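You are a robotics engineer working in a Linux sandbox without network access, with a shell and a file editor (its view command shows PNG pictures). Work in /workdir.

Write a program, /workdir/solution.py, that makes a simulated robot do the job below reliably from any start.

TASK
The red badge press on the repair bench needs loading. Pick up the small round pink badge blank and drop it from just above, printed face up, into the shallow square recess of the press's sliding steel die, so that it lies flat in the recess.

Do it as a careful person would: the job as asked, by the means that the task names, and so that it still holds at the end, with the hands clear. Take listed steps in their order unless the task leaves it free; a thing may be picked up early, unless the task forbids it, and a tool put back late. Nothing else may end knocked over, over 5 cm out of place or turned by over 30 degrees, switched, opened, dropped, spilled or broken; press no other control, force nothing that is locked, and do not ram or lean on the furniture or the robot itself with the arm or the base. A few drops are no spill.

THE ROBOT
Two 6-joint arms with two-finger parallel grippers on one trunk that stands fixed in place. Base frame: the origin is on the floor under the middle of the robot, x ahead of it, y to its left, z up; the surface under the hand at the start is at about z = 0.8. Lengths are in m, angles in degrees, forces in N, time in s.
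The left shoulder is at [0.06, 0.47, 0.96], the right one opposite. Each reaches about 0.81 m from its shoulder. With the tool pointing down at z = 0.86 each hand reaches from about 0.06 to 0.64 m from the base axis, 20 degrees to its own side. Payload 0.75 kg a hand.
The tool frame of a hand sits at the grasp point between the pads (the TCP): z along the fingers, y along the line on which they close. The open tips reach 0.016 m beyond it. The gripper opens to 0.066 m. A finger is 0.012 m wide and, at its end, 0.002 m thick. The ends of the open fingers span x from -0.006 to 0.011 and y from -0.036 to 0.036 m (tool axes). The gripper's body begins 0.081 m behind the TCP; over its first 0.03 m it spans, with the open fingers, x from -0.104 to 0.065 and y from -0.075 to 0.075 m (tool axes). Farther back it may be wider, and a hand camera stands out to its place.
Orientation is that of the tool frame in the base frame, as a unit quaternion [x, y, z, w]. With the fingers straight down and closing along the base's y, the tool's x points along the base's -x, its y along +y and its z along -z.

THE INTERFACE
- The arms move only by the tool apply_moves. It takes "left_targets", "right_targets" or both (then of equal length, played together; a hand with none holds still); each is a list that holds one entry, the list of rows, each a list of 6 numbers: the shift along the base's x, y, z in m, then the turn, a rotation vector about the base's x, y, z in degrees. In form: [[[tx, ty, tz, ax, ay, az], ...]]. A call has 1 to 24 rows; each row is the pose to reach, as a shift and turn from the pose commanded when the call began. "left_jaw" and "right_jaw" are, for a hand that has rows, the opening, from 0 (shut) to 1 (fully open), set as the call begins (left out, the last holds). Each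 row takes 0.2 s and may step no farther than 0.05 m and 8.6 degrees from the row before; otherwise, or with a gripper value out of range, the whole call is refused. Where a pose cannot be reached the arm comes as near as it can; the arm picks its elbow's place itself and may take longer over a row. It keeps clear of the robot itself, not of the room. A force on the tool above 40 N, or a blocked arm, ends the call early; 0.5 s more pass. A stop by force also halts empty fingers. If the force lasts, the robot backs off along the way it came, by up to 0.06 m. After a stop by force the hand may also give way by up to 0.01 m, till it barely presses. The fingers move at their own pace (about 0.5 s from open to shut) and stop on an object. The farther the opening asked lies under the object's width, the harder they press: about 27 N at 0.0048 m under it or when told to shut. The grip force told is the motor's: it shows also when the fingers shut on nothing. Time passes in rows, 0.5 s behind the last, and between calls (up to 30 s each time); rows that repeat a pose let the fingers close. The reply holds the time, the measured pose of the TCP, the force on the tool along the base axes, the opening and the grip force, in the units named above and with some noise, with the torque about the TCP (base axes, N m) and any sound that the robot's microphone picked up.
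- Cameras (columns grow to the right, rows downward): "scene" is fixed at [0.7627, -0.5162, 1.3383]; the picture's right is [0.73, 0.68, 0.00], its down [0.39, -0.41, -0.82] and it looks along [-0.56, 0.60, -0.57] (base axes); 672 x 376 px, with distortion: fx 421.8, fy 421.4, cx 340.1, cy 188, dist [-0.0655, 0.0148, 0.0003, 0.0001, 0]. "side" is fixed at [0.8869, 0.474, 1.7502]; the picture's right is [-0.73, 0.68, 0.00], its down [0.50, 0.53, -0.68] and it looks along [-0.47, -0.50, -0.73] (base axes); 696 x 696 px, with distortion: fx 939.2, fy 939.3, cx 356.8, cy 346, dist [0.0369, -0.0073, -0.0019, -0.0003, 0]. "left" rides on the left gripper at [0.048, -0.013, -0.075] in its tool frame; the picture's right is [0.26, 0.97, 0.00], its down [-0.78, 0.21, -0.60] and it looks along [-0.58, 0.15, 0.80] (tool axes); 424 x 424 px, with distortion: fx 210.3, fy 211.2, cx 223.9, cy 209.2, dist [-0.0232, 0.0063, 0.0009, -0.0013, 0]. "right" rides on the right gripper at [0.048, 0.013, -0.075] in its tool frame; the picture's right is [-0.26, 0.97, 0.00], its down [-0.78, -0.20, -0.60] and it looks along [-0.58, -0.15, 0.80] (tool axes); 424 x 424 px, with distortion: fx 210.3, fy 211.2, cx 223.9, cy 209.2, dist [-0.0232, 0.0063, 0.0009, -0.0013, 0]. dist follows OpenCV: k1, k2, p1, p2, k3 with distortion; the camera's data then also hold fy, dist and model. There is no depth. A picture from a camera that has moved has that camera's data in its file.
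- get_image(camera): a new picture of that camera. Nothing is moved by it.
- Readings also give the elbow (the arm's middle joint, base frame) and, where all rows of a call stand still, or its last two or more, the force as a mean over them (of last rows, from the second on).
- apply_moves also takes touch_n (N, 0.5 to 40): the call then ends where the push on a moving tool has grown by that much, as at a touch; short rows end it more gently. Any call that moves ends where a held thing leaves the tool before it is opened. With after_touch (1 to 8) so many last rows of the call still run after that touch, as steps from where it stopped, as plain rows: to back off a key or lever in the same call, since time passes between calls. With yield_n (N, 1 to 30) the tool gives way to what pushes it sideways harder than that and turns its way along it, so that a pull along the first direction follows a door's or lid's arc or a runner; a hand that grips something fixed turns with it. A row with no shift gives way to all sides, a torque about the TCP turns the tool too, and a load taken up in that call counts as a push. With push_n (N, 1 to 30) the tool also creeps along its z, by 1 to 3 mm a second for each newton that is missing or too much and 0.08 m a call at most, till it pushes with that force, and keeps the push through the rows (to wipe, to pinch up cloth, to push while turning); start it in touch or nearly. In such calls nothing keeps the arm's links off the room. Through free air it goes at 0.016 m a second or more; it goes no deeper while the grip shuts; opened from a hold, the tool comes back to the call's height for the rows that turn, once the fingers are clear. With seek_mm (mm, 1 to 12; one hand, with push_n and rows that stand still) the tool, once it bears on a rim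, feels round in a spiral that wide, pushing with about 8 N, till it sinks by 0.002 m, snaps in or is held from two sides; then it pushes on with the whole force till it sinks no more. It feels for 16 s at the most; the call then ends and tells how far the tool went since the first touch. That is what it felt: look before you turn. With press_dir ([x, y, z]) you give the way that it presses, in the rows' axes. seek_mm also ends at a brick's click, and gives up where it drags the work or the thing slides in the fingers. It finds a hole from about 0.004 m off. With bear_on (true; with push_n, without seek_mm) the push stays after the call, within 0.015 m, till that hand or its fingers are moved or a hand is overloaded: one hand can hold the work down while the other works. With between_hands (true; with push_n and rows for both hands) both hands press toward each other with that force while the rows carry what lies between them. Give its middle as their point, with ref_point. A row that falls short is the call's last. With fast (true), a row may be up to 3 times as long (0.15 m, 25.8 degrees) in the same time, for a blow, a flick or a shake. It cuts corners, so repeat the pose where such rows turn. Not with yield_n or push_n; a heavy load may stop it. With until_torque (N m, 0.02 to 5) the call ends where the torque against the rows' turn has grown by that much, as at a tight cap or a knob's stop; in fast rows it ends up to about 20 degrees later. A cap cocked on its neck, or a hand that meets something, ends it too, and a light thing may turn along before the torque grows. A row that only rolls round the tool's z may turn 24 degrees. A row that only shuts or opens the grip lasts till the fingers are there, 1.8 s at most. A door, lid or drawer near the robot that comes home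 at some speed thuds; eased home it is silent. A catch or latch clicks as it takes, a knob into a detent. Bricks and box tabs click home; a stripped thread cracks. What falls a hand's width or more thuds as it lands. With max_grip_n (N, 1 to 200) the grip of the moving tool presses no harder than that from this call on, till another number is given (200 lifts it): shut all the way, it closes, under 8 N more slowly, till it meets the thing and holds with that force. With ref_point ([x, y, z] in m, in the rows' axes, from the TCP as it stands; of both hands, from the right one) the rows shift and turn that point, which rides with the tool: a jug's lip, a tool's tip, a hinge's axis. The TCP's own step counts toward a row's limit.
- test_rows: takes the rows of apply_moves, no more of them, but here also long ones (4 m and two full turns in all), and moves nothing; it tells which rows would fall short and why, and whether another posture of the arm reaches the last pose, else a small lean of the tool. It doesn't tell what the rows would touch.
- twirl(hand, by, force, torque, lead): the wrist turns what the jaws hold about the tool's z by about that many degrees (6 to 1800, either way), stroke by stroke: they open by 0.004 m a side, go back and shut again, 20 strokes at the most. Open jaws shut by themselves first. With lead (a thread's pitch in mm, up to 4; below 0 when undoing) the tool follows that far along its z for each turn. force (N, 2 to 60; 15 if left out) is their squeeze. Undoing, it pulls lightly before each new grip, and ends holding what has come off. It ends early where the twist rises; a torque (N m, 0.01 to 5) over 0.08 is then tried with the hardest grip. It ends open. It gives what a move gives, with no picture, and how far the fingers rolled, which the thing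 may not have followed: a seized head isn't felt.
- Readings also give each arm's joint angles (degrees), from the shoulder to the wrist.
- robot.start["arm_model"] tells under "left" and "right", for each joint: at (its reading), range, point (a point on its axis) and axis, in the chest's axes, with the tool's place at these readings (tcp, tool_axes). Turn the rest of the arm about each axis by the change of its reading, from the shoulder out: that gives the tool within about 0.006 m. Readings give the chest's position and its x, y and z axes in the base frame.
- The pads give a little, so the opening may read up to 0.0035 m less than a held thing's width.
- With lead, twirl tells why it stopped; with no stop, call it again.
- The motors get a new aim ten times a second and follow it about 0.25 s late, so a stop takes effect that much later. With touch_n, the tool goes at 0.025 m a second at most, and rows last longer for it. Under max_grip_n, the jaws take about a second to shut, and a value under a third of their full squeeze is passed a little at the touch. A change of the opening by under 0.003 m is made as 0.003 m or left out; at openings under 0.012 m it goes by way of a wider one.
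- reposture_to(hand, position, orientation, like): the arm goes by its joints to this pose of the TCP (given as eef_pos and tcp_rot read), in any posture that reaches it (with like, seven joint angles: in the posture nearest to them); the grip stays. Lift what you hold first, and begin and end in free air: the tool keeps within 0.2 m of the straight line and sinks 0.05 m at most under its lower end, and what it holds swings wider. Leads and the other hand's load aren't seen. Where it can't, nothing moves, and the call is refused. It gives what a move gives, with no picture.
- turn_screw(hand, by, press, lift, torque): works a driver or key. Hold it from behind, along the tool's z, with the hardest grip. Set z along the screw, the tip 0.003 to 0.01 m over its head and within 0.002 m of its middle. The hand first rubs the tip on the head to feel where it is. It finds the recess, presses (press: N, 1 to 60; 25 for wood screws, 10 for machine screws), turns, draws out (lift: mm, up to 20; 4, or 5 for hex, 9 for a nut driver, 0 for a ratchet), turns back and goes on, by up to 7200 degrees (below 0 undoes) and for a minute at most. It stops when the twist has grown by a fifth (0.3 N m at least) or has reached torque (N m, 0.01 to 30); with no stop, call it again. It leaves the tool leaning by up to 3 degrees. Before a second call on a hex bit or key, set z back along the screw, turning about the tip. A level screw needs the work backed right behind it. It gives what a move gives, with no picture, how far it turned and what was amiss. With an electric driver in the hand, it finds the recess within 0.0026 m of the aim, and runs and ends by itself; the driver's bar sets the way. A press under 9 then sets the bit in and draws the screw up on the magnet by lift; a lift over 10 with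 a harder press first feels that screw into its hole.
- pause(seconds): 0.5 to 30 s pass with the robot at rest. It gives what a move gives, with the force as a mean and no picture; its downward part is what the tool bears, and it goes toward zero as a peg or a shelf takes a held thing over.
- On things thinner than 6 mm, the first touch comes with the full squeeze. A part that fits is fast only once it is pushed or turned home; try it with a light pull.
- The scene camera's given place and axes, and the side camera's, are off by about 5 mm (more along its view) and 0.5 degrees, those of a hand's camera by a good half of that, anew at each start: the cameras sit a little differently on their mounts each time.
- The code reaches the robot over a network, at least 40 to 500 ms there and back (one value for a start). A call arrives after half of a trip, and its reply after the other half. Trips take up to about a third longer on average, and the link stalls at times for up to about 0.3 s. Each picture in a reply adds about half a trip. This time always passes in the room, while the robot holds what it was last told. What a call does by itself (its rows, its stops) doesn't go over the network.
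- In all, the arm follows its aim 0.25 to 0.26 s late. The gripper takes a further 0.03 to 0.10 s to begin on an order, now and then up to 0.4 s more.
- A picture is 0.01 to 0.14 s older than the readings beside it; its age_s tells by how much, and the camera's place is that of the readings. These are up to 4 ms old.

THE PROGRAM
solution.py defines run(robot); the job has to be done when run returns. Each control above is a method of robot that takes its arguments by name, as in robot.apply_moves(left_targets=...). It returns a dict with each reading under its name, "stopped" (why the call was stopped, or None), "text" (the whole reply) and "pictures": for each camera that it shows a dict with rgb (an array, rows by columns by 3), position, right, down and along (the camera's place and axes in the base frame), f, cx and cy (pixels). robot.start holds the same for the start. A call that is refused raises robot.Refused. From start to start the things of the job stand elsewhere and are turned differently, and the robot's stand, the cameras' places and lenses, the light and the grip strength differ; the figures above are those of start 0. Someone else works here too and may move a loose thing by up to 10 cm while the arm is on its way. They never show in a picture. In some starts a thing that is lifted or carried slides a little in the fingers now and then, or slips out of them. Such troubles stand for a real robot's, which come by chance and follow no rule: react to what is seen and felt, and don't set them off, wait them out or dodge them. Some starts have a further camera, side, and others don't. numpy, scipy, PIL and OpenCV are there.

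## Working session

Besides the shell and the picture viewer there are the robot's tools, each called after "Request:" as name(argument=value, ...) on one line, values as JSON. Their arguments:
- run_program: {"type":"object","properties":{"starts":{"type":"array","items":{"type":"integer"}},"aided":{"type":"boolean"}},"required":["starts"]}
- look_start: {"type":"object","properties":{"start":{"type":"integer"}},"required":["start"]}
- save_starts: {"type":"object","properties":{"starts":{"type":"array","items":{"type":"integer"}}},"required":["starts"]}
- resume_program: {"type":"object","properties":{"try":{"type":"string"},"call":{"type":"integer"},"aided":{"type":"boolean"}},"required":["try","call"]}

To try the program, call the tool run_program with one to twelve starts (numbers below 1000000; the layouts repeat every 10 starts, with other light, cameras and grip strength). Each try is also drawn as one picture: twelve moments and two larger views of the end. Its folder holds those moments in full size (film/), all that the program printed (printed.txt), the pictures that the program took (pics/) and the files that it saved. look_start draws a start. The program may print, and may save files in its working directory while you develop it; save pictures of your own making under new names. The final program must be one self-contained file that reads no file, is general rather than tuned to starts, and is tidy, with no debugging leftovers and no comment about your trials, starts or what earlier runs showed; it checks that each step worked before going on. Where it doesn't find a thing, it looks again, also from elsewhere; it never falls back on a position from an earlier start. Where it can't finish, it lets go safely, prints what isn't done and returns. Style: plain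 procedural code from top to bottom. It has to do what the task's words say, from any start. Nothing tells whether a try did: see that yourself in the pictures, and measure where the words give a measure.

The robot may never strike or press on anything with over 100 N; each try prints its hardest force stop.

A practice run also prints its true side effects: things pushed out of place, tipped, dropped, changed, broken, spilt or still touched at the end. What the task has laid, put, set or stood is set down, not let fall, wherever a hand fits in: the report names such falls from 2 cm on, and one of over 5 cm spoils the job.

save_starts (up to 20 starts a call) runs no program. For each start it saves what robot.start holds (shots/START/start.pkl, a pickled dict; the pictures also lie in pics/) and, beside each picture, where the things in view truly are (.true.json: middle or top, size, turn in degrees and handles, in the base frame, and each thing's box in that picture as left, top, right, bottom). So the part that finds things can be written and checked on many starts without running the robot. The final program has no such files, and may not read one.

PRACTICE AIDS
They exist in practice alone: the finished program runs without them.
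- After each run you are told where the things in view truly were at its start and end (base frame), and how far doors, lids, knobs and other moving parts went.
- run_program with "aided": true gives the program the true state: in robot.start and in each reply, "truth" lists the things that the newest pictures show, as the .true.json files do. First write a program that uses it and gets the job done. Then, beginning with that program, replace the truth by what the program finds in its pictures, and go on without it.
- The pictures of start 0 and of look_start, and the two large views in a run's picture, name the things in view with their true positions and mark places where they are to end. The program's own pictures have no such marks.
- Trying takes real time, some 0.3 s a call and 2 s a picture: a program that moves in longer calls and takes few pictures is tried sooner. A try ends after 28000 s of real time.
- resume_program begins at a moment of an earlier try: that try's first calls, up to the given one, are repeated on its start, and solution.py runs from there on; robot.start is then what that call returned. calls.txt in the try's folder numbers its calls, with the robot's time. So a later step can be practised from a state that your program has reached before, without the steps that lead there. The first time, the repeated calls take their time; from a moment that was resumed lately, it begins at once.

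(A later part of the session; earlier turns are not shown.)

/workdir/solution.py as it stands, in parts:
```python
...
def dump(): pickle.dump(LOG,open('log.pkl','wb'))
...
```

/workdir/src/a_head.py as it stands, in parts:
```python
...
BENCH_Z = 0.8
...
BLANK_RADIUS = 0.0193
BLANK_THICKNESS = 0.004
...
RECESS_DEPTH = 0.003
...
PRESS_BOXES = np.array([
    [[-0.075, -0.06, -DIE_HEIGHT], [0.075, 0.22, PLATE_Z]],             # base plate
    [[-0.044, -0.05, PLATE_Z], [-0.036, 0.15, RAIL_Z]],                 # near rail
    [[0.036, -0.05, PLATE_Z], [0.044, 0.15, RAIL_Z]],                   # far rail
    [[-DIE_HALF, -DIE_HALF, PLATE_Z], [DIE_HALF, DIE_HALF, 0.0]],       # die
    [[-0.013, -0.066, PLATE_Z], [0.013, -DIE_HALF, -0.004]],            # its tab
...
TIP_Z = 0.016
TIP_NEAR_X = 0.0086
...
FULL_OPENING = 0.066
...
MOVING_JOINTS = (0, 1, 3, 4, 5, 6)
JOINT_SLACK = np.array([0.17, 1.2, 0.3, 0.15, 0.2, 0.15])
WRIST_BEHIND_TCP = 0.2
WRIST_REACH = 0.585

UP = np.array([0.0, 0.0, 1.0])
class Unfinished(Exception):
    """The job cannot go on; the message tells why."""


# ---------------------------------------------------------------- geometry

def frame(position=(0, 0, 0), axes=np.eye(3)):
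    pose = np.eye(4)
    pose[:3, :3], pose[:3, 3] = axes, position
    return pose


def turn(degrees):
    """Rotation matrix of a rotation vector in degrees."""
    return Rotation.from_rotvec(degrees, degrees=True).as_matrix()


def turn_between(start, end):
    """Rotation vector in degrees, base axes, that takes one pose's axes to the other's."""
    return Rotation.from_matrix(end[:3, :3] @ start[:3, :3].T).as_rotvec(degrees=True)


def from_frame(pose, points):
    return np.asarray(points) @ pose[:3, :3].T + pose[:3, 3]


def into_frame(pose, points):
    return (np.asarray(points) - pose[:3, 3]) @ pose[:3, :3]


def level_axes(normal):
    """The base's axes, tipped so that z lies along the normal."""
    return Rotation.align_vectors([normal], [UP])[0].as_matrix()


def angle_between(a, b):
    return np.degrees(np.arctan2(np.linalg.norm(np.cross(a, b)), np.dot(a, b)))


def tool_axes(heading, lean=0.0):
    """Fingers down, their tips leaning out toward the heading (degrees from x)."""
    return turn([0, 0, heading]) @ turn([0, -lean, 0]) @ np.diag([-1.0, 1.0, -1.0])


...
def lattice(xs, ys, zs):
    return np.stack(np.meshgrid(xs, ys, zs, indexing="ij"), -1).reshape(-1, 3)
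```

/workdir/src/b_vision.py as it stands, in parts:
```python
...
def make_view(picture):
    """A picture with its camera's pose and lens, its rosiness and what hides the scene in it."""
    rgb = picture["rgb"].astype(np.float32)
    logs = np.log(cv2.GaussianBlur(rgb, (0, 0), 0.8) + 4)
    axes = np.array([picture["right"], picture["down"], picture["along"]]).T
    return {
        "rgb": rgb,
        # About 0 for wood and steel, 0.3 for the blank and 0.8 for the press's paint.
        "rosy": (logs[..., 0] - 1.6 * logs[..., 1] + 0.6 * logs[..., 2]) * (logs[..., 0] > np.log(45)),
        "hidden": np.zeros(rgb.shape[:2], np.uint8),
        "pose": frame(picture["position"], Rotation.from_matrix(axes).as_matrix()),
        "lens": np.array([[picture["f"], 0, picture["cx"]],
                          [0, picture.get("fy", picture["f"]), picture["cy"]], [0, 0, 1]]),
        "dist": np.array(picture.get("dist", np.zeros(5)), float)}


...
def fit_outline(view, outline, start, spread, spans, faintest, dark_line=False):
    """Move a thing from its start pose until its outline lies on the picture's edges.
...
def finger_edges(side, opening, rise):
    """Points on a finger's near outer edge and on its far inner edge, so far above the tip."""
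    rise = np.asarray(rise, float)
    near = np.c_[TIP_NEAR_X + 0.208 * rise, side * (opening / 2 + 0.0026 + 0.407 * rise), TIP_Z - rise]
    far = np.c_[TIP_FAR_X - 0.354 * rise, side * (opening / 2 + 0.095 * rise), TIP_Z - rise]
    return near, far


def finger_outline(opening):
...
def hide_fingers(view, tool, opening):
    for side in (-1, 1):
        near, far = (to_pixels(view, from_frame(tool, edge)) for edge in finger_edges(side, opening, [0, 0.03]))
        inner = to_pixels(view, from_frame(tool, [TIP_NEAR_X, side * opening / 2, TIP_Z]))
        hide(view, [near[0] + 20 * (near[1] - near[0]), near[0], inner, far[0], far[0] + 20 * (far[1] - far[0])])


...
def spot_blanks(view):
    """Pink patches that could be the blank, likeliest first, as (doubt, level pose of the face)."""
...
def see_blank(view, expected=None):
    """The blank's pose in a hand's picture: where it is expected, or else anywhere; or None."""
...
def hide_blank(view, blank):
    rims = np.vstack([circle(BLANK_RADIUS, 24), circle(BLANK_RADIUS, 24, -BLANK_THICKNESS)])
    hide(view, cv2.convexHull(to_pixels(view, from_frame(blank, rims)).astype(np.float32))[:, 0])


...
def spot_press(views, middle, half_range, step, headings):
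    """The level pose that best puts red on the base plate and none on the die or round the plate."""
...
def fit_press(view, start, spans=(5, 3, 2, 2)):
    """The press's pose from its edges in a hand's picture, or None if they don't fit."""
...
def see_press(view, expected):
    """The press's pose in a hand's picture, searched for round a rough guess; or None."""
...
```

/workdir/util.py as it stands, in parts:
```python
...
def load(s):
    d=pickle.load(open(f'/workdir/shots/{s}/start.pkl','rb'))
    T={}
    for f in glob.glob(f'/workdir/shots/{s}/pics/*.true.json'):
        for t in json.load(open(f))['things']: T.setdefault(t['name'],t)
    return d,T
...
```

```bash
cd /workdir && cat > src/c_arms.py <<'EOF'
# ---------------------------------------------------------------- the arms

def forward(hand, angles):
    """The tool's pose at these joint angles, and its shift and turn for a degree of each joint."""
    model, chain, axes, points = hand["model"], hand["chest"], [], []
    for joint, angle in zip(MOVING_JOINTS, angles):
        axis, point = np.array(model["axis"][joint]), np.array(model["point"][joint])
        axes.append(chain[:3, :3] @ axis)
        points.append(from_frame(chain, point))
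        rotation = turn(axis * (angle - model["at"][joint]))
        chain = chain @ frame(point - rotation @ point, rotation)
    tool = chain @ frame(model["tcp"], squared_up(model["tool_axes"]))
    return tool, np.vstack([np.radians(np.cross(axes, tool[:3, 3] - points)).T, np.transpose(axes)])


def inverse(hand, pose, angles):
    """The joint angles for a tool pose, found from angles near them."""
    for _ in range(40):
        tool, jacobian = forward(hand, angles)
        change = np.linalg.solve(jacobian, np.r_[pose[:3, 3] - tool[:3, 3], turn_between(tool, pose)])
        if abs(change).max() < 1e-3:
            return angles
        angles = angles + change * min(1, 10 / abs(change).max())
    raise Setback(f"a pose is beyond the {hand['name']} arm's reach")


def take_readings(hand, reply):
    name = hand["name"]
    hand["pose"] = frame(reply[name + "_eef_pos"], Rotation.from_quat(reply[name + "_tcp_rot"]).as_matrix())
    hand["angles"] = inverse(hand, hand["pose"], np.take(reply[name + "_joint angles"], MOVING_JOINTS))
    hand["opening"] = reply[name + "_gripper_width"]


def place_camera(hand, view):
    """Correct where the camera sits on the hand, by the fingers' outline in its picture."""
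    tool, in_sight, misses = fit_outline(view, lambda eye: finger_outline(hand["opening"]), hand["pose"],
                                         np.array([0.004, 0.004, 0.004, 0, 0, 0]), (16, 12, 8, 5, 3, 2, 2), 8)
    if np.mean(misses < 0.7) > 0.55:
        hand["mount"] = np.linalg.inv(tool) @ view["pose"]
        view["pose"] = hand["pose"] @ hand["mount"]


def make_hand(start, name):
    model = start["arm_model"][name]
    hand = {"name": name, "model": model, "sag": np.zeros(6), "slack": JOINT_SLACK,
            "chest": frame(start["chest position"], squared_up(start["chest axes"]))}
    hand["shoulder"] = from_frame(hand["chest"], model["point"][1])
    take_readings(hand, start)
    view = make_view(start["pictures"][name])
    hand["aim"], hand["mount"] = hand["pose"], np.linalg.inv(hand["pose"]) @ view["pose"]
    place_camera(hand, view)
    return hand


def look(robot, hand, at_fingers=False):
    view = make_view(robot.get_image(camera=hand["name"])["pictures"][hand["name"]])
    view["pose"] = hand["pose"] @ hand["mount"]
    if at_fingers:
        place_camera(hand, view)
    hide_fingers(view, hand["pose"], hand["opening"])
    dev_view(hand, view)  # dev
    return view


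def send(robot, hand, aims, opening=None):
    """Give the arm these aims one after the other, and the fingers an opening."""
    poses = through([hand["aim"], *aims], 0.04, 7.0)
    for first in range(0, len(poses), 24):
        origin, batch = hand["aim"], poses[first:first + 24]
        rows = [np.r_[pose[:3, 3] - origin[:3, 3], turn_between(origin, pose)].tolist() for pose in batch]
        orders = {hand["name"] + "_targets": [rows]}
        if opening is not None and first == 0:
            orders[hand["name"] + "_jaw"] = min(1.0, opening / FULL_OPENING)
        reply = robot.apply_moves(**orders)
        hand["aim"] = batch[-1]
        take_readings(hand, reply)
        if reply["stopped"]:
            hand["aim"] = forward(hand, hand["angles"] + hand["sag"])[0]
            raise Setback(f"the {hand['name']} arm stopped: {reply['stopped']}")


def follow(robot, hand, path, opening=None, touching=False):
    """Take the joints along a path, each aimed ahead by its slack, and learn from what it misses."""
    drives = np.clip(np.diff([hand["angles"], *path], axis=0) / 0.04, -1, 1)
    aims = list(path + hand["sag"] + hand["slack"] * drives)
    aims += [aims[-1], aims[-1], path[-1] + hand["sag"]]
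    send(robot, hand, [forward(hand, aim)[0] for aim in aims], opening)
    miss = path[-1] - hand["angles"]
    dev('follow', hand['name'], len(path), 'at', hand['pose'][:3, 3] * 1e3, 'miss', (forward(hand, path[-1])[0] - hand['pose'])[:3, 3] * 1e3, 'q', miss, 'drv', drives[-1], 'sag', hand['sag'], 'slk', hand['slack'])  # dev
    if not touching:
        hand["sag"] = hand["sag"] + 0.65 * miss
        hand["slack"] = np.clip(hand["slack"] + 0.35 * miss * drives[-1], 0.5 * JOINT_SLACK, 1.8 * JOINT_SLACK)


def travel(robot, hand, waypoints, stride=0.02, opening=None, touching=False):
    path = [hand["angles"]]
    for pose in through([hand["pose"], *waypoints], stride, 4.0):
        path.append(inverse(hand, pose, path[-1]))
    follow(robot, hand, np.array(path[1:]), opening, touching)


def steer(robot, hand, goal):
    """A short move.  The last millimetres are made without the shoulder, which sticks the most."""
    shift = goal[:3, 3] - hand["pose"][:3, 3]
    if np.linalg.norm(shift) > 0.004 or np.linalg.norm(turn_between(hand["pose"], goal)) > 2.0:
        travel(robot, hand, [goal], stride=0.008)
        return
    change = np.zeros(6)
    change[FINE_JOINTS] = np.linalg.solve(forward(hand, hand["angles"])[1][:3, FINE_JOINTS], shift)
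    follow(robot, hand, np.array([hand["angles"] + change]))


def set_fingers(robot, hand, opening):
    send(robot, hand, [hand["aim"]] * 4, opening)


def within_reach(hand, pose):
    return np.linalg.norm(from_frame(pose, [0, 0, -WRIST_BEHIND_TCP]) - hand["shoulder"]) < WRIST_REACH


def clearance(poses, opening, press, floor_z=BENCH_Z):
    """How near the hand comes, in any of these poses, to parts of the press that stand above floor_z."""
    points = [lattice(np.linspace(-0.104, 0.065, 14), np.linspace(-0.075, 0.075, 13), [-0.081, -0.11, -0.14])]
    for side in (-1, 1):
        near, far = finger_edges(side, opening, np.arange(0, 0.097, 0.004))
        points += [near, far, np.c_[far[:, 0], near[:, 1:]], np.c_[near[:, 0], far[:, 1:]]]
    points = np.vstack(points)
    boxes = PRESS_BOXES[press[2, 3] + PRESS_BOXES[:, 1, 2] > floor_z]
    nearest = np.inf
    for pose in poses:
        local = into_frame(press, from_frame(pose, points))[:, None]
        nearest = min(nearest, np.linalg.norm(local - np.clip(local, boxes[:, 0], boxes[:, 1]), axis=2).min())
    return nearest


EOF
cat > src/d_job.py <<'EOF'
# ---------------------------------------------------------------- getting about

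def beside_press(press, x, y, z):
    """The tool pointing down at a place given from the die, at height z."""
    return at_height(press @ frame([x, y, 0], tool_axes(0)), z)


def rest_pose(hand, press):
    if hand["name"] == "left":
        return beside_press(press, -0.2, 0.12, TRAVEL_Z + 0.02)
    return frame(hand["shoulder"] + [0.2, 0.15, 0], tool_axes(20))


def go_to(robot, hand, press, goal, opening=None):
    """Take an empty hand up, across and down to a pose; round the press's front if it is in the way."""
    here = hand["pose"]
    up, over = (at_height(pose, max(pose[2, 3], TRAVEL_Z)) for pose in (here, goal))
    gate = beside_press(press, -0.2, -0.04, TRAVEL_Z)
    backed = frame([gate[0, 3], *up[1:3, 3]], up[:3, :3])
    routes = [[up, over], [up, gate, over], [up, backed, gate, over]]
    rooms = [clearance(through(route, 0.02, 8.0), FULL_OPENING, press) for route in routes]
    route = routes[np.argmax(np.minimum(rooms, 0.012))]
    dev('go_to rooms', np.array(rooms) * 1e3)  # dev
    travel(robot, hand, [*route, goal], opening=opening)


def rest(robot, hand, press):
    if np.linalg.norm((rest_pose(hand, press) - hand["pose"])[:3, 3]) > 0.03:
        go_to(robot, hand, press, rest_pose(hand, press))


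# ---------------------------------------------------------------- finding things

def fixed_views(robot):
    names = [name for name in ("scene", "side") if name in robot.start["pictures"]]
    return [make_view(robot.get_image(camera=name)["pictures"][name]) for name in names]


def find_press(robot, left, right):
    """The press's upright pose: roughly from the fixed cameras, then from close by."""
    here = left["pose"]
    travel(robot, right, [rest_pose(right, None)])
    travel(robot, left, [frame([0.2, here[1, 3], here[2, 3]], tool_axes(0)),
                         frame([0.2, here[1, 3], TRAVEL_Z + 0.02], tool_axes(0))])
    for x, y in ((-0.03, -0.03), (-0.06, -0.01), (-0.04, -0.06)):
        views = fixed_views(robot)
        rough, _ = spot_press(views[:1], (0.45, 0.1), 0.3, 0.015, np.arange(-30, 31, 15))
        rough, score = spot_press(views[:1], rough[:3, 3], 0.024, 0.004, heading_of(rough) + np.arange(-12, 13, 4))
        dev('rough press', rough[:3, 3] * 1e3, heading_of(rough), score)  # dev
        if score < 0.45:
            continue
        go_to(robot, left, rough, beside_press(rough, x, y, TRAVEL_Z), FULL_OPENING)
        press = see_press(look(robot, left), rough)
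        if press is not None:
            dev('press', press[:3, 3] * 1e3, turn_between(np.eye(4), press))  # dev
            return upright(press)
    raise Unfinished("the press's die was not found")


def find_blank(robot, left, right, press):
    """The blank's rough pose: from the fixed cameras, or else from the hands' cameras at several places."""
    rest(robot, right, press)
    rest(robot, left, press)
    spots = sorted((spot for view in fixed_views(robot) for spot in spot_blanks(view)), key=lambda spot: spot[0])
    dev('spots', [(round(d, 2), (p[:3, 3] * 1e3).round()) for d, p in spots[:3]])  # dev
    if spots and spots[0][0] < 0.5:
        return spots[0][1]
    return search_by_hand(robot, left, right, press)


def search_by_hand(robot, left, right, press):
    for hand, x, y, z in ((right, -0.12, -0.3, 0.98), (right, -0.02, -0.28, 0.95), (right, -0.14, -0.2, 0.95),
                          (left, -0.12, -0.04, 0.92), (left, -0.03, -0.03, 0.9), (left, -0.2, 0.1, 0.95)):
        rest(robot, right if hand is left else left, press)
        go_to(robot, hand, press, beside_press(press, x, y, z), FULL_OPENING)
        blank = see_blank(look(robot, hand))
        if blank is not None:
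            return blank
    raise Unfinished("the blank was not found")


# ---------------------------------------------------------------- picking up

def grip_pose(blank, heading, lean, height):
    """The tool astride the blank, with the fingertips so high above the blank's underside."""
    axes = tool_axes(heading, lean)
    behind = turn([0, 0, heading]) @ [0.0047 * np.exp(-lean / 20), 0, 0]
    corner = UP * (height - BLANK_THICKNESS) - behind
    return blank @ frame(corner - axes @ [TIP_NEAR_X, 0, TIP_Z], axes)


def choose_grip(left, right, press, blank):
    """The hand, heading and lean that reach the blank and keep clear of the press; the left if it can."""
    options = []
    for hand, most_lean, cost in ((left, 12, 0), (right, 45, 30)):
        outward = blank[:3, 3] - hand["shoulder"]
        outward = np.degrees(np.arctan2(outward[1], outward[0]))
        for heading in outward + np.arange(-90, 91, 10):
            for lean in range(0, most_lean + 1, 3):
                low = grip_pose(blank, heading, lean, 0)
                high = at_height(low, max(TRAVEL_Z, low[2, 3] + HOVER_HEIGHT))
                if within_reach(hand, high):
                    room = clearance([low, high], PICK_OPENING, press, blank[2, 3] + 0.003)
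                    options.append((cost + lean + 0.05 * abs(heading - outward / 2) + 6000 * max(0, 0.015 - room),
                                    room, hand, heading, lean))
                    break
    options = [option for option in options if option[1] > 0.002]
    if not options:
        raise Unfinished("no hand can get at the blank")
    dev('grip', [o['name'] if isinstance(o, dict) else round(o, 3) for o in min(options, key=lambda option: option[0])])  # dev
    return min(options, key=lambda option: option[0])[2:]


def pick_up(robot, hand, press, blank, heading, lean):
    """Take the blank by its rim and lift it.  Gives its pose in the tool frame."""
    go_to(robot, hand, press, grip_pose(blank, heading, lean, HOVER_HEIGHT), PICK_OPENING)
    planned = blank
    for height, within in ((HOVER_HEIGHT, 0.004), (0.008, 0.0015)):
        for trial in range(8):
            if trial or height < HOVER_HEIGHT:
                steer(robot, hand, grip_pose(blank, heading, lean, height))
            before, blank = blank, see_blank(look(robot, hand, at_fingers=trial == 0), blank)
            if blank is None:
                raise Setback("the blank is not where it was seen")
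            if np.linalg.norm((blank - planned)[:2, 3]) > 0.03:
                raise Setback("the blank lies elsewhere now", blank)
            miss = np.linalg.inv(hand["pose"]) @ grip_pose(blank, heading, lean, height)
            dev('  blank', blank[:3, 3] * 1e3, np.degrees(blank[:2, 2]), 'miss', miss[:3, 3] * 1e3, turn_between(np.eye(4), miss))  # dev
            still = np.linalg.norm((blank - before)[:3, 3]) < 0.003
            if still and np.linalg.norm(miss[:2, 3]) < within and abs(miss[2, 3]) < 2 * within:
                break
        else:
            raise Setback("the fingers did not come into line with the blank", blank)

    travel(robot, hand, [grip_pose(blank, heading, lean, -0.002)], stride=0.004, touching=True)
    blank = see_blank(look(robot, hand), blank)
    dev('  down', None if blank is None else (np.linalg.inv(hand["pose"]) @ grip_pose(blank, heading, lean, 0))[:3, 3] * 1e3)  # dev
    set_fingers(robot, hand, 0.0)
    dev('  shut', hand['opening'])  # dev
    if abs(hand["opening"] - 2 * BLANK_RADIUS) > 0.005:
        raise Setback("the fingers missed the blank")
    expected = np.linalg.inv(hand["pose"]) @ blank
    travel(robot, hand, [at_height(hand["pose"], hand["pose"][2, 3] + CARRY_HEIGHT)], stride=0.005)
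    return check_held(look(robot, hand), hand, expected)


def check_held(view, hand, held):
    """The blank's pose in the tool frame, provided that it is still between the fingers."""
    blank = see_blank(view, hand["pose"] @ held)
    if blank is not None:
        held = np.linalg.inv(hand["pose"]) @ blank
        dev('  held', held[:3, 3] * 1e3, np.degrees(held[:2, 2]), 'w', hand['opening'])  # dev
    if blank is None or hand["opening"] < 0.03 or abs(held[1, 3]) > 0.004 or held[2, 3] > TIP_Z + 0.006:
        raise Setback("the blank is not in the hand", blank)
    return held


def holding_at(held, place, heading):
    """The tool pose that brings the held blank level to a place, with the hand at this heading."""
    axes = tool_axes(heading)
    axes = level_axes(axes @ held[:3, 2]).T @ axes
    return place @ frame(-axes @ held[:3, 3], axes)


# ---------------------------------------------------------------- handing over

def bring_over(robot, left, right, press, held):
    """Set the blank down on the bench before the press, where the left hand reaches it."""
    places = from_frame(press, lattice(np.linspace(-0.11, -0.05, 7), np.linspace(-0.2, -0.11, 10), 0))
    place = min(places, key=lambda p: max(np.linalg.norm(p - hand["shoulder"]) for hand in (left, right)))
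    start = right["pose"] @ held
    outward = place - right["shoulder"]
    heading = np.degrees(np.arctan2(outward[1], outward[0]))
    over = holding_at(held, frame([*place[:2], start[2, 3]], start[:3, :3] @ level_axes(into_frame(frame(axes=start[:3, :3]), start[:3, 2]))), heading)
    over = holding_at(held, frame([*place[:2], start[2, 3]], level_axes(start[:3, 2])), heading)
    travel(robot, right, [over], stride=0.012)
    held = check_held(look(robot, right), right, held)
    travel(robot, right, [at_height(over, over[2, 3] - CARRY_HEIGHT - 0.004)], stride=0.004, touching=True)
    set_fingers(robot, right, PICK_OPENING)
    blank = right["pose"] @ held
    travel(robot, right, [at_height(right["pose"], right["pose"][2, 3] + HOVER_HEIGHT)], stride=0.008)
    blank = see_blank(look(robot, right), blank)
    if blank is None:
        raise Setback("the blank is not where it was set down")
    return blank


# ---------------------------------------------------------------- loading the die

def see_die(view, press, blank):
    hide_blank(view, blank)
    seen = fit_press(view, press)
    return seen if seen is not None else see_press(view, press)


def load_die(robot, hand, press, held):
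    """Carry the blank in from the press's front, centre it over the recess and let it drop."""
    start = into_frame(press, (hand["pose"] @ held)[:3, 3])
    route = [(min(start[0], -0.105), start[1], start[2]), (-0.105, 0, start[2]), (-0.066, 0, 0.012)]
    travel(robot, hand, [holding_at(held, press @ frame(point), 0) for point in route], stride=0.012)
    die, gap = press, 0.007
    for trial in range(30):
        view = look(robot, hand)
        held = check_held(view, hand, held)
        blank = hand["pose"] @ held
        die = see_die(view, die, blank)
        if die is None:
            raise Setback("the die was lost from sight")
        x, y, z = into_frame(die, blank[:3, 3])
        tilt = angle_between(blank[:3, 2], die[:3, 2])
        dev('  over die', np.array([x, y, z - BLANK_THICKNESS]) * 1e3, 'tilt', tilt, 'die', die[:3, 3] * 1e3, turn_between(np.eye(4), die))  # dev
        if max(abs(x), abs(y)) < 0.0004 and abs(z - BLANK_THICKNESS - DROP_GAP) < 0.0013 and tilt < 3:
            break
        if max(abs(x), abs(y)) < 0.01:
            gap = DROP_GAP
        steer(robot, hand, holding_at(held, die @ frame([0, 0, gap + BLANK_THICKNESS]), 0))
    else:
        raise Setback("the blank did not come into line with the recess")
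    set_fingers(robot, hand, 2 * BLANK_RADIUS + 0.008)
    look(robot, hand)  # dev
    travel(robot, hand, [at_height(hand["pose"], hand["pose"][2, 3] + 0.03)], stride=0.006)
    view = look(robot, hand)
    blank = see_blank(view, die @ frame([0, 0, BLANK_THICKNESS - RECESS_DEPTH]))
    if blank is None:
        raise Setback("the blank is not on the die")
    die = see_die(view, die, blank)
    if die is None:
        raise Setback("the die was lost from sight", blank)
    dev('  lies', into_frame(die, blank[:3, 3]) * 1e3, np.degrees(die[:3, :2].T @ blank[:3, 2]))  # dev


def run(robot):
    left, right = make_hand(robot.start, "left"), make_hand(robot.start, "right")
    press = find_press(robot, left, right)
    blank = None
    for attempt in range(6):
        try:
            if blank is None:
                blank = find_blank(robot, left, right, press)
            hand, heading, lean = choose_grip(left, right, press, blank)
            rest(robot, right if hand is left else left, press)
            held = pick_up(robot, hand, press, blank, heading, lean)
            if hand is right:
                blank = bring_over(robot, left, right, press, held)
                continue
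            load_die(robot, left, press, held)
            rest(robot, left, press)
            return
        except Setback as setback:
            print(setback.args[0])
            blank = setback.args[1] if len(setback.args) > 1 else None
EOF
python - <<'EOF'
s=open('/workdir/src/a_head.py').read()
s=s.replace('''JOINT_SLACK =''','''FINE_JOINTS = [0, 2, 4]     # of these: waist, elbow and wrist pitch
JOINT_SLACK =''')
s=s.replace("WRIST_REACH = 0.585\n","""WRIST_REACH = 0.592

# The moves.  Empty hands travel above the die's knob and below the lever's handle.
TRAVEL_Z = 0.9
HOVER_HEIGHT = 0.04
CARRY_HEIGHT = 0.02
DROP_GAP = 0.0025
PICK_OPENING = 0.056
""")
s=s.replace('''    """The job cannot go on; the message tells why."""
''','''    """The job cannot go on; the message tells why."""


class Setback(Exception):
    """A step went wrong and may be tried anew; holds the reason and, if it was seen, the blank's pose."""
''')
s=s.replace('''def angle_between''','''def squared_up(rows):
    """The rotation matrix whose columns are nearest to these three axes."""
    return Rotation.from_matrix(np.transpose(rows)).as_matrix()


def heading_of(pose):
    return np.degrees(np.arctan2(pose[1, 0], pose[0, 0]))


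def upright(pose):
    return frame(pose[:3, 3], turn([0, 0, heading_of(pose)]))


def at_height(pose, z):
    return frame([*pose[:2, 3], z], pose[:3, :3])


def through(poses, stride, degrees):
    """Steps from the first pose through the others, none longer than the stride or the degrees."""
    steps = []
    for start, end in zip(poses, poses[1:]):
        shift, rotation = end[:3, 3] - start[:3, 3], turn_between(start, end)
        count = 1 + int(max(np.linalg.norm(shift) / stride, np.linalg.norm(rotation) / degrees))
        steps += [frame(start[:3, 3] + part * shift, turn(part * rotation) @ start[:3, :3])
                  for part in np.arange(1, count + 1) / count]
    return steps


def angle_between''')
open('/workdir/src/a_head.py','w').write(s)
s=open('/workdir/src/b_vision.py').read()
s=s.replace('''    axes = np.array([picture["right"], picture["down"], picture["along"]]).T
''','')
s=s.replace('Rotation.from_matrix(axes).as_matrix()','squared_up([picture["right"], picture["down"], picture["along"]])')
open('/workdir/src/b_vision.py','w').write(s)
s=open('/workdir/src/d_job.py').read()
s='\n'.join(l for l in s.split('\n') if 'start[:3, :3] @ level_axes' not in l)
open('/workdir/src/d_job.py','w').write(s)
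EOF
cat > src/z_dev.py <<'EOF'


# ================================================================ development only
import pickle as _pickle, traceback as _tb
_LOG, _VIEWS = [], []


def dev(*parts):
    with np.printoptions(precision=2, suppress=True, linewidth=250):
        text = ' '.join('%.4g' % p if isinstance(p, float) else str(p) for p in parts)
    _LOG.append(text)


def dev_view(hand, view):
    _VIEWS.append(dict(name=hand['name'], rgb=view['rgb'].astype(np.uint8), pose=view['pose'].copy(), lens=view['lens'], dist=view['dist'],
                       tool=hand['pose'].copy(), opening=hand['opening'], truth=_Proxy.truth, call=_Proxy.calls))
    dev('VIEW', len(_VIEWS) - 1, hand['name'], 'call', _Proxy.calls, [t.get('centre') for t in _Proxy.truth or [] if t['name'] == 'badge blank'] or '')


class _Proxy:
    truth, calls = None, 0

    def __init__(self, robot):
        self.robot, self.start, self.Refused = robot, robot.start, robot.Refused

    def __getattr__(self, name):
        def call(**kw):
            reply = getattr(self.robot, name)(**kw)
            _Proxy.calls += 1
            _Proxy.truth = reply.get('truth')
            if name == 'apply_moves':
                h = 'left' if 'left_targets' in kw else 'right'
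                extra = [l for l in reply['text'].split('\n') if 'sound' in l.lower() or 'heard' in l.lower()]
                dev('   call', _Proxy.calls, 't', float(reply['time']), 'F', reply[h + '_force'], 'w', reply[h + '_gripper_width'], reply[h + '_grip_force'], reply['stopped'] or '', extra or '')
            return reply
        return call


_run, _print = run, print


def print(*parts):
    _print(*parts)
    dev('PRINT', *parts)


def run(robot):
    try:
        _run(_Proxy(robot))
    except Exception:
        _print(_tb.format_exc())
        dev(_tb.format_exc())
    finally:
        open('dev.txt', 'w').write('\n'.join(_LOG) + '\n')
        _pickle.dump(_VIEWS, open('views.pkl', 'wb'))
EOF
cat > build.py <<'EOF'
import sys
parts=[open('/workdir/src/'+n).read() for n in ('a_head.py','b_vision.py','c_arms.py','d_job.py')]
s='\n\n\n'.join(p.strip('\n') for p in parts)+'\n'
if 'final' in sys.argv: s=''.join(l for l in s.splitlines(True) if not l.rstrip().endswith('# dev'))
else:
    s+=open('/workdir/src/z_dev.py').read()
    for a in sys.argv[1:]: s+='\n\n'+open(a).read()
open('/workdir/solution.py','w').write(s)
compile(s,'solution.py','exec'); print(len(s.splitlines()),'lines')
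EOF
python build.py && python - <<'EOF'
import sys; sys.path.insert(0,'/workdir')
from util import load
import time
exec(open('/workdir/solution.py').read())
for s in range(10):
    d,T=load(s); L,R=make_hand(d,'left'),make_hand(d,'right')
    c=T['badge press die cup']['top']; press=frame([c[0],c[1],0.84]); b=frame(np.array(T['badge blank']['centre'])+[0,0,.002])
    t=time.time(); choose_grip(L,R,press,b); print(s,_LOG[-1],round(time.time()-t,2),L['pose'][:3,3],R['pose'][:3,3])
EOF
```

```text
872 lines
0 grip [np.float64(30.171), np.float64(0.181), 'right', np.float64(13.166), 0] 0.02 [0.3341 0.1103 0.9924] [ 0.3141 -0.1641  1.0988]
1 grip [np.float64(30.195), np.float64(0.045), 'right', np.float64(22.186), 0] 0.02 [0.2616 0.1229 1.0219] [ 0.3349 -0.1153  0.9934]
2 grip [np.float64(30.106), np.float64(0.147), 'right', np.float64(15.764), 0] 0.02 [0.3407 0.0881 0.9919] [ 0.3238 -0.1423  1.0508]
3 grip [np.float64(10.825), np.float64(0.021), 'left', np.float64(-62.981), 9] 0.04 [0.2479 0.1507 0.9937] [ 0.3357 -0.1138  1.0345]
4 grip [np.float64(51.133), np.float64(0.024), 'right', np.float64(25.336), 21] 0.03 [0.305  0.1807 1.0217] [ 0.3364 -0.1095  1.0482]
5 grip [np.float64(13.658), np.float64(0.071), 'left', np.float64(-66.311), 12] 0.03 [0.3245 0.1382 1.0241] [ 0.3769 -0.181   0.9931]
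6 grip [np.float64(30.247), np.float64(0.044), 'right', np.float64(29.868), 0] 0.03 [0.2634 0.1208 1.0648] [ 0.3173 -0.1577  1.0644]
7 grip [np.float64(1.322), np.float64(0.02), 'left', np.float64(-52.875), 0] 0.04 [0.2805 0.2162 1.1206] [ 0.348  -0.0633  0.9909]
8 grip [np.float64(30.244), np.float64(0.064), 'right', np.float64(29.744), 0] 0.03 [0.3054 0.1773 1.0158] [ 0.335  -0.1145  0.9932]
9 grip [np.float64(30.163), np.float64(0.106), 'right', np.float64(13.47), 0] 0.02 [0.3368 0.1082 0.9917] [ 0.379  -0.1773  0.9932]
```

Request:
run_program(starts=[3,0], aided=true)

```text
start 3: the program ran to its end; ended at 89 s after 54 calls; force stops 0; side effects: none; picture: runs/010_start3/film.png
truly, at the start (base frame, m): badge blank middle [0.419, -0.006, 0.802], turned 175.0 degrees; badge press die cup top [0.41, 0.11, 0.837], turned 0.0 degrees; badge press ram middle [0.41, 0.225, 0.9], slid to 0.0 (shut 0.0, open 0.029); badge press lever middle [0.41, 0.189, 1.139], turned to -0.0 degrees (shut 0.0, open 55.0); badge press middle [0.41, 0.19, 0.895], turned 0.0 degrees; badge press die middle [0.41, 0.105, 0.829], slid to 0.0 (shut 0.0, open 0.115); battery tester bay spring middle [0.545, -0.046, 0.827], slid to -0.0 (shut 0.0, open 0.003); battery tester test button middle [0.57, -0.084, 0.829], slid to -0.0 (shut 0.0, open 0.002); battery tester middle [0.585, -0.065, 0.816], turned -90.0 degrees; solder reel middle [0.56, 0.23, 0.813], turned -90.0 degrees; flat batteries tray middle [0.56, 0.095, 0.808], turned -90.0 degrees; yellow patch cable middle [0.601, -0.26, 0.804]; battery middle [0.69, -0.001, 0.811], turned -90.0 degrees; pedal board middle [0.58, 0.37, 0.81], turned -95.0 degrees; felt bench block middle [0.715, -0.055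, 0.812], turned -90.0 degrees; battery middle [0.69, 0.033, 0.811], turned -90.0 degrees
truly, at the end (base frame, m): badge blank middle [0.41, 0.109, 0.839], turned -135.0 degrees; badge press die cup top [0.41, 0.11, 0.837], turned 0.0 degrees; badge press ram middle [0.41, 0.225, 0.9], slid to 0.0 (shut 0.0, open 0.029); badge press middle [0.41, 0.19, 0.895], turned 0.0 degrees; badge press die middle [0.41, 0.105, 0.829], slid to 0.0 (shut 0.0, open 0.115); badge press lever middle [0.41, 0.189, 1.139], turned to -0.0 degrees (shut 0.0, open 55.0); solder reel middle [0.56, 0.23, 0.813], turned -90.0 degrees; yellow patch cable middle [0.601, -0.26, 0.804]; flat batteries tray middle [0.56, 0.095, 0.808], turned -90.0 degrees; grey patch cable middle [0.601, -0.41, 0.804]; pedal board middle [0.58, 0.37, 0.81], turned -95.0 degrees; battery tester test button middle [0.57, -0.084, 0.829], slid to -0.0 (shut 0.0, open 0.002); battery tester bay spring middle [0.545, -0.046, 0.827], slid to -0.0 (shut 0.0, open 0.003); battery tester middle [0.585, -0.065, 0.816], turned -90.0 degrees
truly, parts that move: badge press ram slides from 0 (shut) to 29 (open) mm: 0 at the start, 0 to 0 on the way, 0 at the end; badge press lever turns from 0 (shut) to 55 (open) degrees: -0 at the start, -0 to -0 on the way, -0 at the end; badge press die slides from 0 (shut) to 115 (open) mm: 0 at the start, 0 to 0 on the way, 0 at the end; battery tester bay spring slides from 0 (shut) to 3 (open) mm: -0 at the start, -0 to -0 on the way, -0 at the end; battery tester test button slides from 0 (shut) to 2 (open) mm: -0 at the start, -0 to -0 on the way, -0 at the end

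start 0: the program ran to its end; ended at 107 s after 76 calls; force stops 0; side effects: none; picture: runs/010_start0/film.png
truly, at the start (base frame, m): badge blank middle [0.47, -0.202, 0.802], turned 85.0 degrees; badge press die cup top [0.41, 0.11, 0.837], turned 0.0 degrees; badge press ram middle [0.41, 0.225, 0.9], slid to 0.0 (shut 0.0, open 0.029); badge press die middle [0.41, 0.105, 0.829], slid to 0.0 (shut 0.0, open 0.115); badge press lever middle [0.41, 0.189, 1.139], turned to -0.0 degrees (shut 0.0, open 55.0); badge press middle [0.41, 0.19, 0.895], turned 0.0 degrees; flat batteries tray middle [0.56, 0.095, 0.808], turned -90.0 degrees; battery tester bay spring middle [0.545, -0.046, 0.827], slid to -0.0 (shut 0.0, open 0.003); solder reel middle [0.56, 0.23, 0.813], turned -90.0 degrees; battery tester test button middle [0.57, -0.084, 0.829], slid to -0.0 (shut 0.0, open 0.002); battery tester middle [0.585, -0.065, 0.816], turned -90.0 degrees; brass tip cleaner middle [0.67, 0.21, 0.815], turned -90.0 degrees; battery middle [0.69, 0.101, 0.811], turned -90.0 degrees; battery middle [0.69, 0.067, 0.811], turned -90.0 degrees; pedal board middle [0.58, 0.37, 0.81], turned -95.0 degrees; battery middle [0.69, 0.033, 0.811], turned -90.0 degrees
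truly, at the end (base frame, m): badge blank middle [0.409, 0.11, 0.839], turned 168.0 degrees; badge press die cup top [0.41, 0.11, 0.837], turned 0.0 degrees; badge press ram middle [0.41, 0.225, 0.9], slid to 0.0 (shut 0.0, open 0.029); badge press middle [0.41, 0.19, 0.895], turned 0.0 degrees; badge press die middle [0.41, 0.105, 0.829], slid to 0.0 (shut 0.0, open 0.115); badge press lever middle [0.41, 0.189, 1.139], turned to -0.0 degrees (shut 0.0, open 55.0); solder reel middle [0.56, 0.23, 0.813], turned -90.0 degrees; yellow patch cable middle [0.601, -0.26, 0.804]; grey patch cable middle [0.601, -0.41, 0.804]; flat batteries tray middle [0.56, 0.095, 0.808], turned -90.0 degrees; pedal board middle [0.58, 0.37, 0.81], turned -95.0 degrees; battery tester test button middle [0.57, -0.084, 0.829], slid to -0.0 (shut 0.0, open 0.002); battery tester bay spring middle [0.545, -0.046, 0.827], slid to -0.0 (shut 0.0, open 0.003); battery tester middle [0.585, -0.065, 0.816], turned -90.0 degrees
truly, parts that move: badge press ram slides from 0 (shut) to 29 (open) mm: 0 at the start, 0 to 0 on the way, 0 at the end; badge press die slides from 0 (shut) to 115 (open) mm: 0 at the start, 0 to 0 on the way, 0 at the end; badge press lever turns from 0 (shut) to 55 (open) degrees: -0 at the start, -0 to -0 on the way, -0 at the end; battery tester bay spring slides from 0 (shut) to 3 (open) mm: -0 at the start, -0 to -0 on the way, -0 at the end; battery tester test button slides from 0 (shut) to 2 (open) mm: -0 at the start, -0 to -0 on the way, -0 at the end
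the blank lies elsewhere now
```

```bash
cd /workdir && cut -c1-230 runs/010_start3/dev.txt
```

```text
   call 1 t 3.8 F [5.3, 1.4, 6.4] w 0.0661 0  
follow right 12 at [ 259.  -321.4  968.5] miss [ 0.81  1.49 -8.4 ] q [ 0.66  1.27  0.58 -0.65 -1.29  0.79] drv [-1.   -1.    1.    0.87 -1.   -1.  ] sag [0. 0. 0. 0. 0. 0.] slk [0.17 1.2  0.3  0.15 0.2  0.15]
   call 2 t 6.6 F [1.0, -3.1, -1.6] w 0.0661 0.1  
follow left 7 at [198.5 153.4 918.3] miss [ 1.5 -2.7  1.7] q [-0.19  0.22 -0.65  0.27  0.16 -0.2 ] drv [ 0.    1.    1.    0.03 -1.   -0.08] sag [0. 0. 0. 0. 0. 0.] slk [0.17 1.2  0.3  0.15 0.2  0.15]
rough press [416. 115. 840.] 4 0.6445
go_to rooms [ 4.08 28.36 28.36]
   call 5 t 12.3 F [-5.9, 7.1, -2.1] w 0.0661 0  
follow left 16 at [386.8  84.4 895.3] miss [ 1.37 -1.42  4.7 ] q [ 0.06 -0.07 -0.8  -0.21  0.57  0.33] drv [0. 0. 0. 0. 0. 0.] sag [-0.12  0.14 -0.42  0.18  0.1  -0.13] slk [0.17 1.28 0.15 0.15 0.14 0.16]
VIEW 0 left call 6 [[0.419, -0.006, 0.802]]
press [411.6  107.76 840.21] [ 0.67 -1.02 -2.11]
go_to rooms [ 0.   34.42 31.26]
   call 7 t 18.4 F [4.6, -8.4, -0.4] w 0.0661 0  
follow left 20 at [218.2 231.6 924.5] miss [-2.04  3.45 -4.5 ] q [ 0.05  0.1   0.87 -0.16 -0.37  0.19] drv [0. 0. 0. 0. 0. 0.] sag [-0.08  0.09 -0.94  0.04  0.48  0.09] slk [0.17 1.28 0.15 0.15 0.14 0.16]
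spots [(np.float64(0.11), array([424.,  -1., 804.])), (np.float64(0.13), array([417.,   5., 804.])), (np.float64(0.72), array([390.,  75., 804.]))]
grip [np.float64(10.79), np.float64(0.015), 'left', np.float64(-52.345), 9]
go_to rooms [10.69 19.   19.  ]
   call 10 t 25.1 F [2.6, -2.8, 6.3] w 0.0559 0  
   call 11 t 26.7 F [11.5, -15.8, 0.9] w 0.0559 0  
follow left 25 at [422.6  -1.1 842.9] miss [ 3.1  -2.75 14.25] q [ 0.22 -1.24 -0.22 -0.93 -0.21  0.31] drv [ 0.  1.  1.  0. -1.  0.] sag [-0.05  0.16 -0.37 -0.06  0.24  0.21] slk [0.17 1.28 0.15 0.15 0.14 0.16]
VIEW 1 left call 12 [[0.419, -0.006, 0.802]]
  blank [418.79  -8.05 802.45] [-1.41 -1.31] miss [ -7.86  -9.24 -11.61] [-2.75 -1.5   0.48]
   call 13 t 29.3 F [2.7, -4.2, -0.4] w 0.0559 0.1  
follow left 3 at [418.9 -11.5 854.6] miss [ 0.42 -0.13  0.96] q [ 0.05 -0.14  0.12 -0.24 -0.16 -0.03] drv [ 1.   -0.51 -1.   -1.    1.    1.  ] sag [ 0.1  -0.65 -0.52 -0.67  0.1   0.42] slk [0.17 0.84 0.15 0.15 0.22 0.16]
VIEW 2 left call 14 [[0.419, -0.006, 0.802]]
  blank [419.7   -7.79 802.85] [-1.31 -1.27] miss [-0.93  1.26 -1.2 ] [-0.11 -0.17  0.13]
   call 15 t 32.1 F [-11.3, 14.8, -0.9] w 0.0559 0.1  
follow left 4 at [421.6  -9.9 824.9] miss [-0.55 -0.73 -0.92] q [ 0.11  0.08  0.03 -0.1  -0.16  0.18] drv [-1.    1.    1.   -0.98 -1.   -0.74] sag [ 0.13 -0.74 -0.44 -0.82 -0.01  0.4 ] slk [0.19 0.87 0.15 0.24 0.16 0.14]
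VIEW 3 left call 16 [[0.419, -0.006, 0.802]]
  blank [418.46  -8.43 803.44] [-1.4  -1.39] miss [ 0.03 -2.31  0.26] [-0.22 -0.02  0.  ]
   call 17 t 34.3 F [-1.5, 0.7, 0.6] w 0.0559 0  
follow left 1 at [419.6 -11.1 824.2] miss [ 0.18 -0.21  0.37] q [ 0.05 -0.03 -0.01 -0.16 -0.04  0.13] drv [ 1.  0.  1.  0. -1.  0.] sag [ 0.21 -0.69 -0.43 -0.89 -0.11  0.51] slk [0.15 0.9  0.16 0.27 0.22 0.1 ]
VIEW 4 left call 18 [[0.419, -0.006, 0.802]]
  blank [418.62  -8.6  803.52] [-1.27 -1.27] miss [-0.57  0.11 -0.36] [-0.22 -0.08 -0.27]
   call 19 t 36.8 F [9.4, -12.2, 2.8] w 0.0559 0  
follow left 3 at [421.  -11.9 816.8] miss [-0.8   0.68 -2.15] q [-0.01  0.12  0.16  0.12 -0.01 -0.02] drv [ 0.3  1.   1.  -1.  -1.   1. ] sag [ 0.24 -0.71 -0.43 -0.99 -0.14  0.59] slk [0.16 0.9  0.16 0.27 0.23 0.1 ]
VIEW 5 left call 20 [[0.419, -0.006, 0.802]]
  down [ 0.98 -0.53  0.26]
   call 21 t 39.6 F [9.5, -12.9, 2.6] w 0.0365 33.4  
  shut 0.0365
   call 22 t 42 F [8.6, -12.8, -1.1] w 0.0365 32.9  
follow left 5 at [420.3 -10.7 828.6] miss [ 0.9 -1.   8.3] q [-0.01 -0.9   0.2  -0.01 -0.07 -0.02] drv [ 0.   -1.   -1.    0.19  1.   -0.54] sag [ 0.24 -0.71 -0.43 -0.99 -0.14  0.59] slk [0.16 0.9  0.16 0.27 0.23 0.1 ]
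VIEW 6 left call 23 [[0.419, -0.004, 0.814]]
  held [ 6.1   0.31 12.75] [-9.3  -0.02] w 0.0365
   call 24 t 48.3 F [0.2, 0.6, -8.6] w 0.0365 32.6  
   call 25 t 50.5 F [-3.5, 7.1, -3.9] w 0.0365 33.6  
follow left 28 at [349.8 111.1 871.2] miss [-0.22 -1.36 -5.42] q [-0.05  1.14 -0.83  0.54  0.59 -0.16] drv [-1.  1. -1.  1.  1. -1.] sag [ 0.23 -1.29 -0.3  -1.   -0.19  0.58] slk [0.16 1.21 0.15 0.27 0.21 0.1 ]
VIEW 7 left call 26 [[0.346, 0.114, 0.856]]
  held [ 6.09  0.31 12.79] [-9.27 -0.02] w 0.0365
  over die [-63.44   4.17  13.35] tilt 1.219 die [409.52 104.67 840.99] [ 0.74 -0.79 -2.55]
   call 27 t 54.1 F [3.8, -3.9, -2.3] w 0.0365 32.6  
follow left 8 at [413.3 103.3 863. ] miss [-0.2   0.59  2.64] q [-0.11 -0.27 -0.11  0.3   0.43 -0.39] drv [-1.  1. -1.  1.  1. -1.] sag [ 0.2  -0.55 -0.84 -0.65  0.19  0.48] slk [0.18 1.61 0.44 0.27 0.36 0.16]
VIEW 8 left call 28 [[0.409, 0.107, 0.848]]
  held [ 6.09  0.3  12.8 ] [-9.27 -0.02] w 0.0365
  over die [-0.21 -2.98  5.26] tilt 0.514 die [410.06 107.09 840.12] [ 1.09 -0.59 -2.35]
   call 29 t 56.2 F [4.3, -3.9, -4.0] w 0.0365 32.9  
follow left 1 at [413.4 108.2 857.6] miss [ 0.36 -1.95  2.67] q [ 0.13 -0.03 -0.49 -0.01  0.33  0.28] drv [-1.  1.  1.  1.  1. -1.] sag [ 0.13 -0.72 -0.91 -0.45  0.47  0.22] slk [0.22 1.51 0.48 0.27 0.36 0.27]
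VIEW 9 left call 30 [[0.409, 0.112, 0.842]]
  held [ 6.1   0.3  12.79] [-9.29 -0.02] w 0.0365
  over die [-0.28  1.76 -0.01] tilt 0.3514 die [409.84 107.27 839.96] [ 1.01 -0.66 -2.4 ]
   call 31 t 58.4 F [2.6, -2.8, -3.3] w 0.0365 32.8  
follow left 1 at [413.3 105.4 861. ] miss [ 0.21  1.06 -0.9 ] q [-0.09  0.01  0.17 -0.02 -0.1  -0.13] drv [ 1.  0. -1.  0.  1.  0.] sag [ 0.21 -0.75 -1.23 -0.45  0.69  0.4 ] slk [0.18 1.5  0.31 0.27 0.36 0.17]
VIEW 10 left call 32 [[0.409, 0.109, 0.846]]
  held [ 6.1   0.31 12.79] [-9.29 -0.01] w 0.0365
  over die [-0.37 -0.84  3.22] tilt 0.1066 die [410.   107.1  840.16] [ 1.07 -0.63 -2.37]
   call 33 t 60.5 F [2.4, -3.2, -3.4] w 0.0365 33.2  
follow left 1 at [414.3 105.6 861.3] miss [-0.61  0.66 -1.  ] q [ 0.03 -0.02  0.24 -0.1  -0.11  0.07] drv [-1.  0.  1.  0. -1.  0.] sag [ 0.15 -0.74 -1.12 -0.46  0.62  0.32] slk [0.14 1.5  0.25 0.27 0.32 0.17]
VIEW 11 left call 34 [[0.411, 0.109, 0.846]]
  held [ 6.1   0.3  12.78] [-9.31 -0.03] w 0.0365
  over die [ 0.86 -0.65  3.68] tilt 0.03717 die [409.74 107.13 840.  ] [ 1.07 -0.54 -2.34]
   call 35 t 62.7 F [1.0, 0.1, -3.9] w 0.0365 33.2  
follow left 1 at [414.5 105.8 860.7] miss [-1.03  0.51 -0.57] q [ 0.05  0.05  0.    0.03  0.28 -0.02] drv [ 0.4  0.   1.   0.  -1.   0. ] sag [ 0.17 -0.75 -0.96 -0.53  0.55  0.36] slk [0.13 1.5  0.33 0.27 0.36 0.17]
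VIEW 12 left call 36 [[0.41, 0.109, 0.845]]
  held [ 6.1   0.3  12.79] [-9.29 -0.02] w 0.0365
  over die [ 0.8  -0.73  3.06] tilt 0.2012 die [410.04 107.37 840.01] [ 1.09 -0.56 -2.37]
   call 37 t 64.9 F [-0.3, 1.5, -1.6] w 0.0365 33.2  
follow left 1 at [413.4 107.6 860.9] miss [ 0.36 -1.07 -0.76] q [-0.07  0.08  0.01  0.32 -0.39 -0.31] drv [0.32 0.   1.   0.   1.   0.  ] sag [ 0.2  -0.72 -0.96 -0.5   0.73  0.35] slk [0.14 1.5  0.33 0.27 0.26 0.17]
VIEW 13 left call 38 [[0.409, 0.111, 0.846]]
  held [ 6.09  0.3  12.79] [-9.29 -0.02] w 0.0365
  over die [-0.14  1.36  3.2 ] tilt 0.4072 die [409.78 107.17 840.05] [ 1.08 -0.65 -2.38]
   call 39 t 67 F [0.5, -0.1, -3.5] w 0.0365 32.8  
follow left 1 at [413.6 105.1 860. ] miss [-0.14  1.23  0.19] q [-0.11 -0.04  0.01  0.12  0.28 -0.08] drv [ 1.  0.  1.  0. -1.  0.] sag [ 0.15 -0.67 -0.95 -0.3   0.48  0.15] slk [0.13 1.5  0.34 0.27 0.13 0.17]
VIEW 14 left call 40 [[0.41, 0.109, 0.844]]
  held [ 6.09  0.3  12.8 ] [-9.28 -0.  ] w 0.0365
  over die [ 0.16 -0.93  2.07] tilt 0.4301 die [409.87 106.88 840.27] [ 1.24 -0.64 -2.27]
   call 41 t 69.2 F [6.0, -9.1, -2.0] w 0.0365 33.3  
follow left 1 at [413.9 105.6 861.3] miss [-0.35  0.39 -0.88] q [ 0.06  0.11 -0.01 -0.15  0.13  0.44] drv [-1.  0. -1.  0.  1.  0.] sag [ 0.08 -0.7  -0.94 -0.22  0.66  0.09] slk [0.09 1.5  0.34 0.27 0.1  0.17]
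VIEW 15 left call 42 [[0.41, 0.109, 0.846]]
  held [ 6.1   0.3  12.78] [-9.3  -0.01] w 0.0365
  over die [ 0.53 -0.56  3.52] tilt 0.3202 die [409.76 107.06 840.14] [ 1.11 -0.56 -2.33]
   call 43 t 71.3 F [7.3, -9.1, -1.2] w 0.0365 32.6  
follow left 1 at [413.6 106.  861.3] miss [-0.12  0.21 -1.03] q [-0.01 -0.01  0.23 -0.02 -0.3   0.03] drv [-0.35  0.    1.    0.   -1.    0.  ] sag [ 0.12 -0.63 -0.95 -0.32  0.74  0.38] slk [0.09 1.5  0.34 0.27 0.14 0.17]
VIEW 16 left call 44 [[0.41, 0.109, 0.846]]
  held [ 6.09  0.3  12.79] [-9.28 -0.01] w 0.0365
  over die [ 0.09 -0.58  3.33] tilt 0.2275 die [409.87 107.5  840.33] [ 1.16 -0.56 -2.35]
   call 45 t 73.4 F [-3.7, 4.6, -3.5] w 0.0365 33.4  
follow left 1 at [413.  107.  860.3] miss [ 0.6  -0.37  0.17] q [ 0.01 -0.02  0.02 -0.11 -0.21 -0.01] drv [-1.  0.  1.  0. -1.  0.] sag [ 0.11 -0.63 -0.8  -0.33  0.55  0.4 ] slk [0.09 1.5  0.43 0.27 0.25 0.17]
VIEW 17 left call 46 [[0.409, 0.111, 0.845]]
  held [ 6.1   0.3  12.79] [-9.29  0.01] w 0.0365
  over die [-0.7   0.87  2.58] tilt 0.1657 die [409.94 107.01 840.08] [ 1.08 -0.51 -2.3 ]
   call 47 t 75.6 F [8.4, -7.5, -0.5] w 0.0365 32.7  
follow left 1 at [414.  105.7 860.8] miss [-0.32  0.47 -0.58] q [-0.13 -0.04  0.16  0.35 -0.11 -0.41] drv [-0.2  0.   1.   0.  -1.   0. ] sag [ 0.12 -0.64 -0.78 -0.4   0.41  0.39] slk [0.09 1.5  0.43 0.27 0.32 0.17]
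VIEW 18 left call 48 [[0.41, 0.109, 0.845]]
  held [ 6.09  0.3  12.79] [-9.29 -0.01] w 0.0365
  over die [ 0.4  -0.36  2.94] tilt 0.4506 die [410.01 106.97 840.2 ] [ 1.24 -0.56 -2.29]
   call 49 t 78 F [3.5, -3.4, -1.7] w 0.0464 0.1  
VIEW 19 left call 50 [[0.41, 0.109, 0.839]]
   call 51 t 81.1 F [6.8, -9.1, 3.0] w 0.0464 0  
follow left 6 at [413.7 104.3 895.9] miss [-0.   1.3 -5.1] q [ 0.02  0.6  -0.02 -0.33  0.13  0.42] drv [ 0. -1. -1.  1.  1. -1.] sag [ 0.03 -0.67 -0.68 -0.18  0.34  0.12] slk [0.09 1.5  0.49 0.27 0.36 0.17]
VIEW 20 left call 52 [[0.41, 0.109, 0.839]]
  lies [ 0.03 -0.58  0.63] [0.1  0.24]
go_to rooms [ 0.   20.7  19.58]
   call 53 t 87.3 F [4.6, -8.4, 0.9] w 0.0464 0.1  
   call 54 t 88.3 F [5.1, -8.6, 1.6] w 0.0464 0  
follow left 22 at [217.9 233.4 924.3] miss [-1.74  1.65 -4.3 ] q [-0.02  0.34  0.56  0.21 -0.37 -0.28] drv [0. 0. 0. 0. 0. 0.] sag [ 0.05 -0.28 -0.69 -0.4   0.42  0.39] slk [0.09 1.29 0.49 0.15 0.36 0.07]
```

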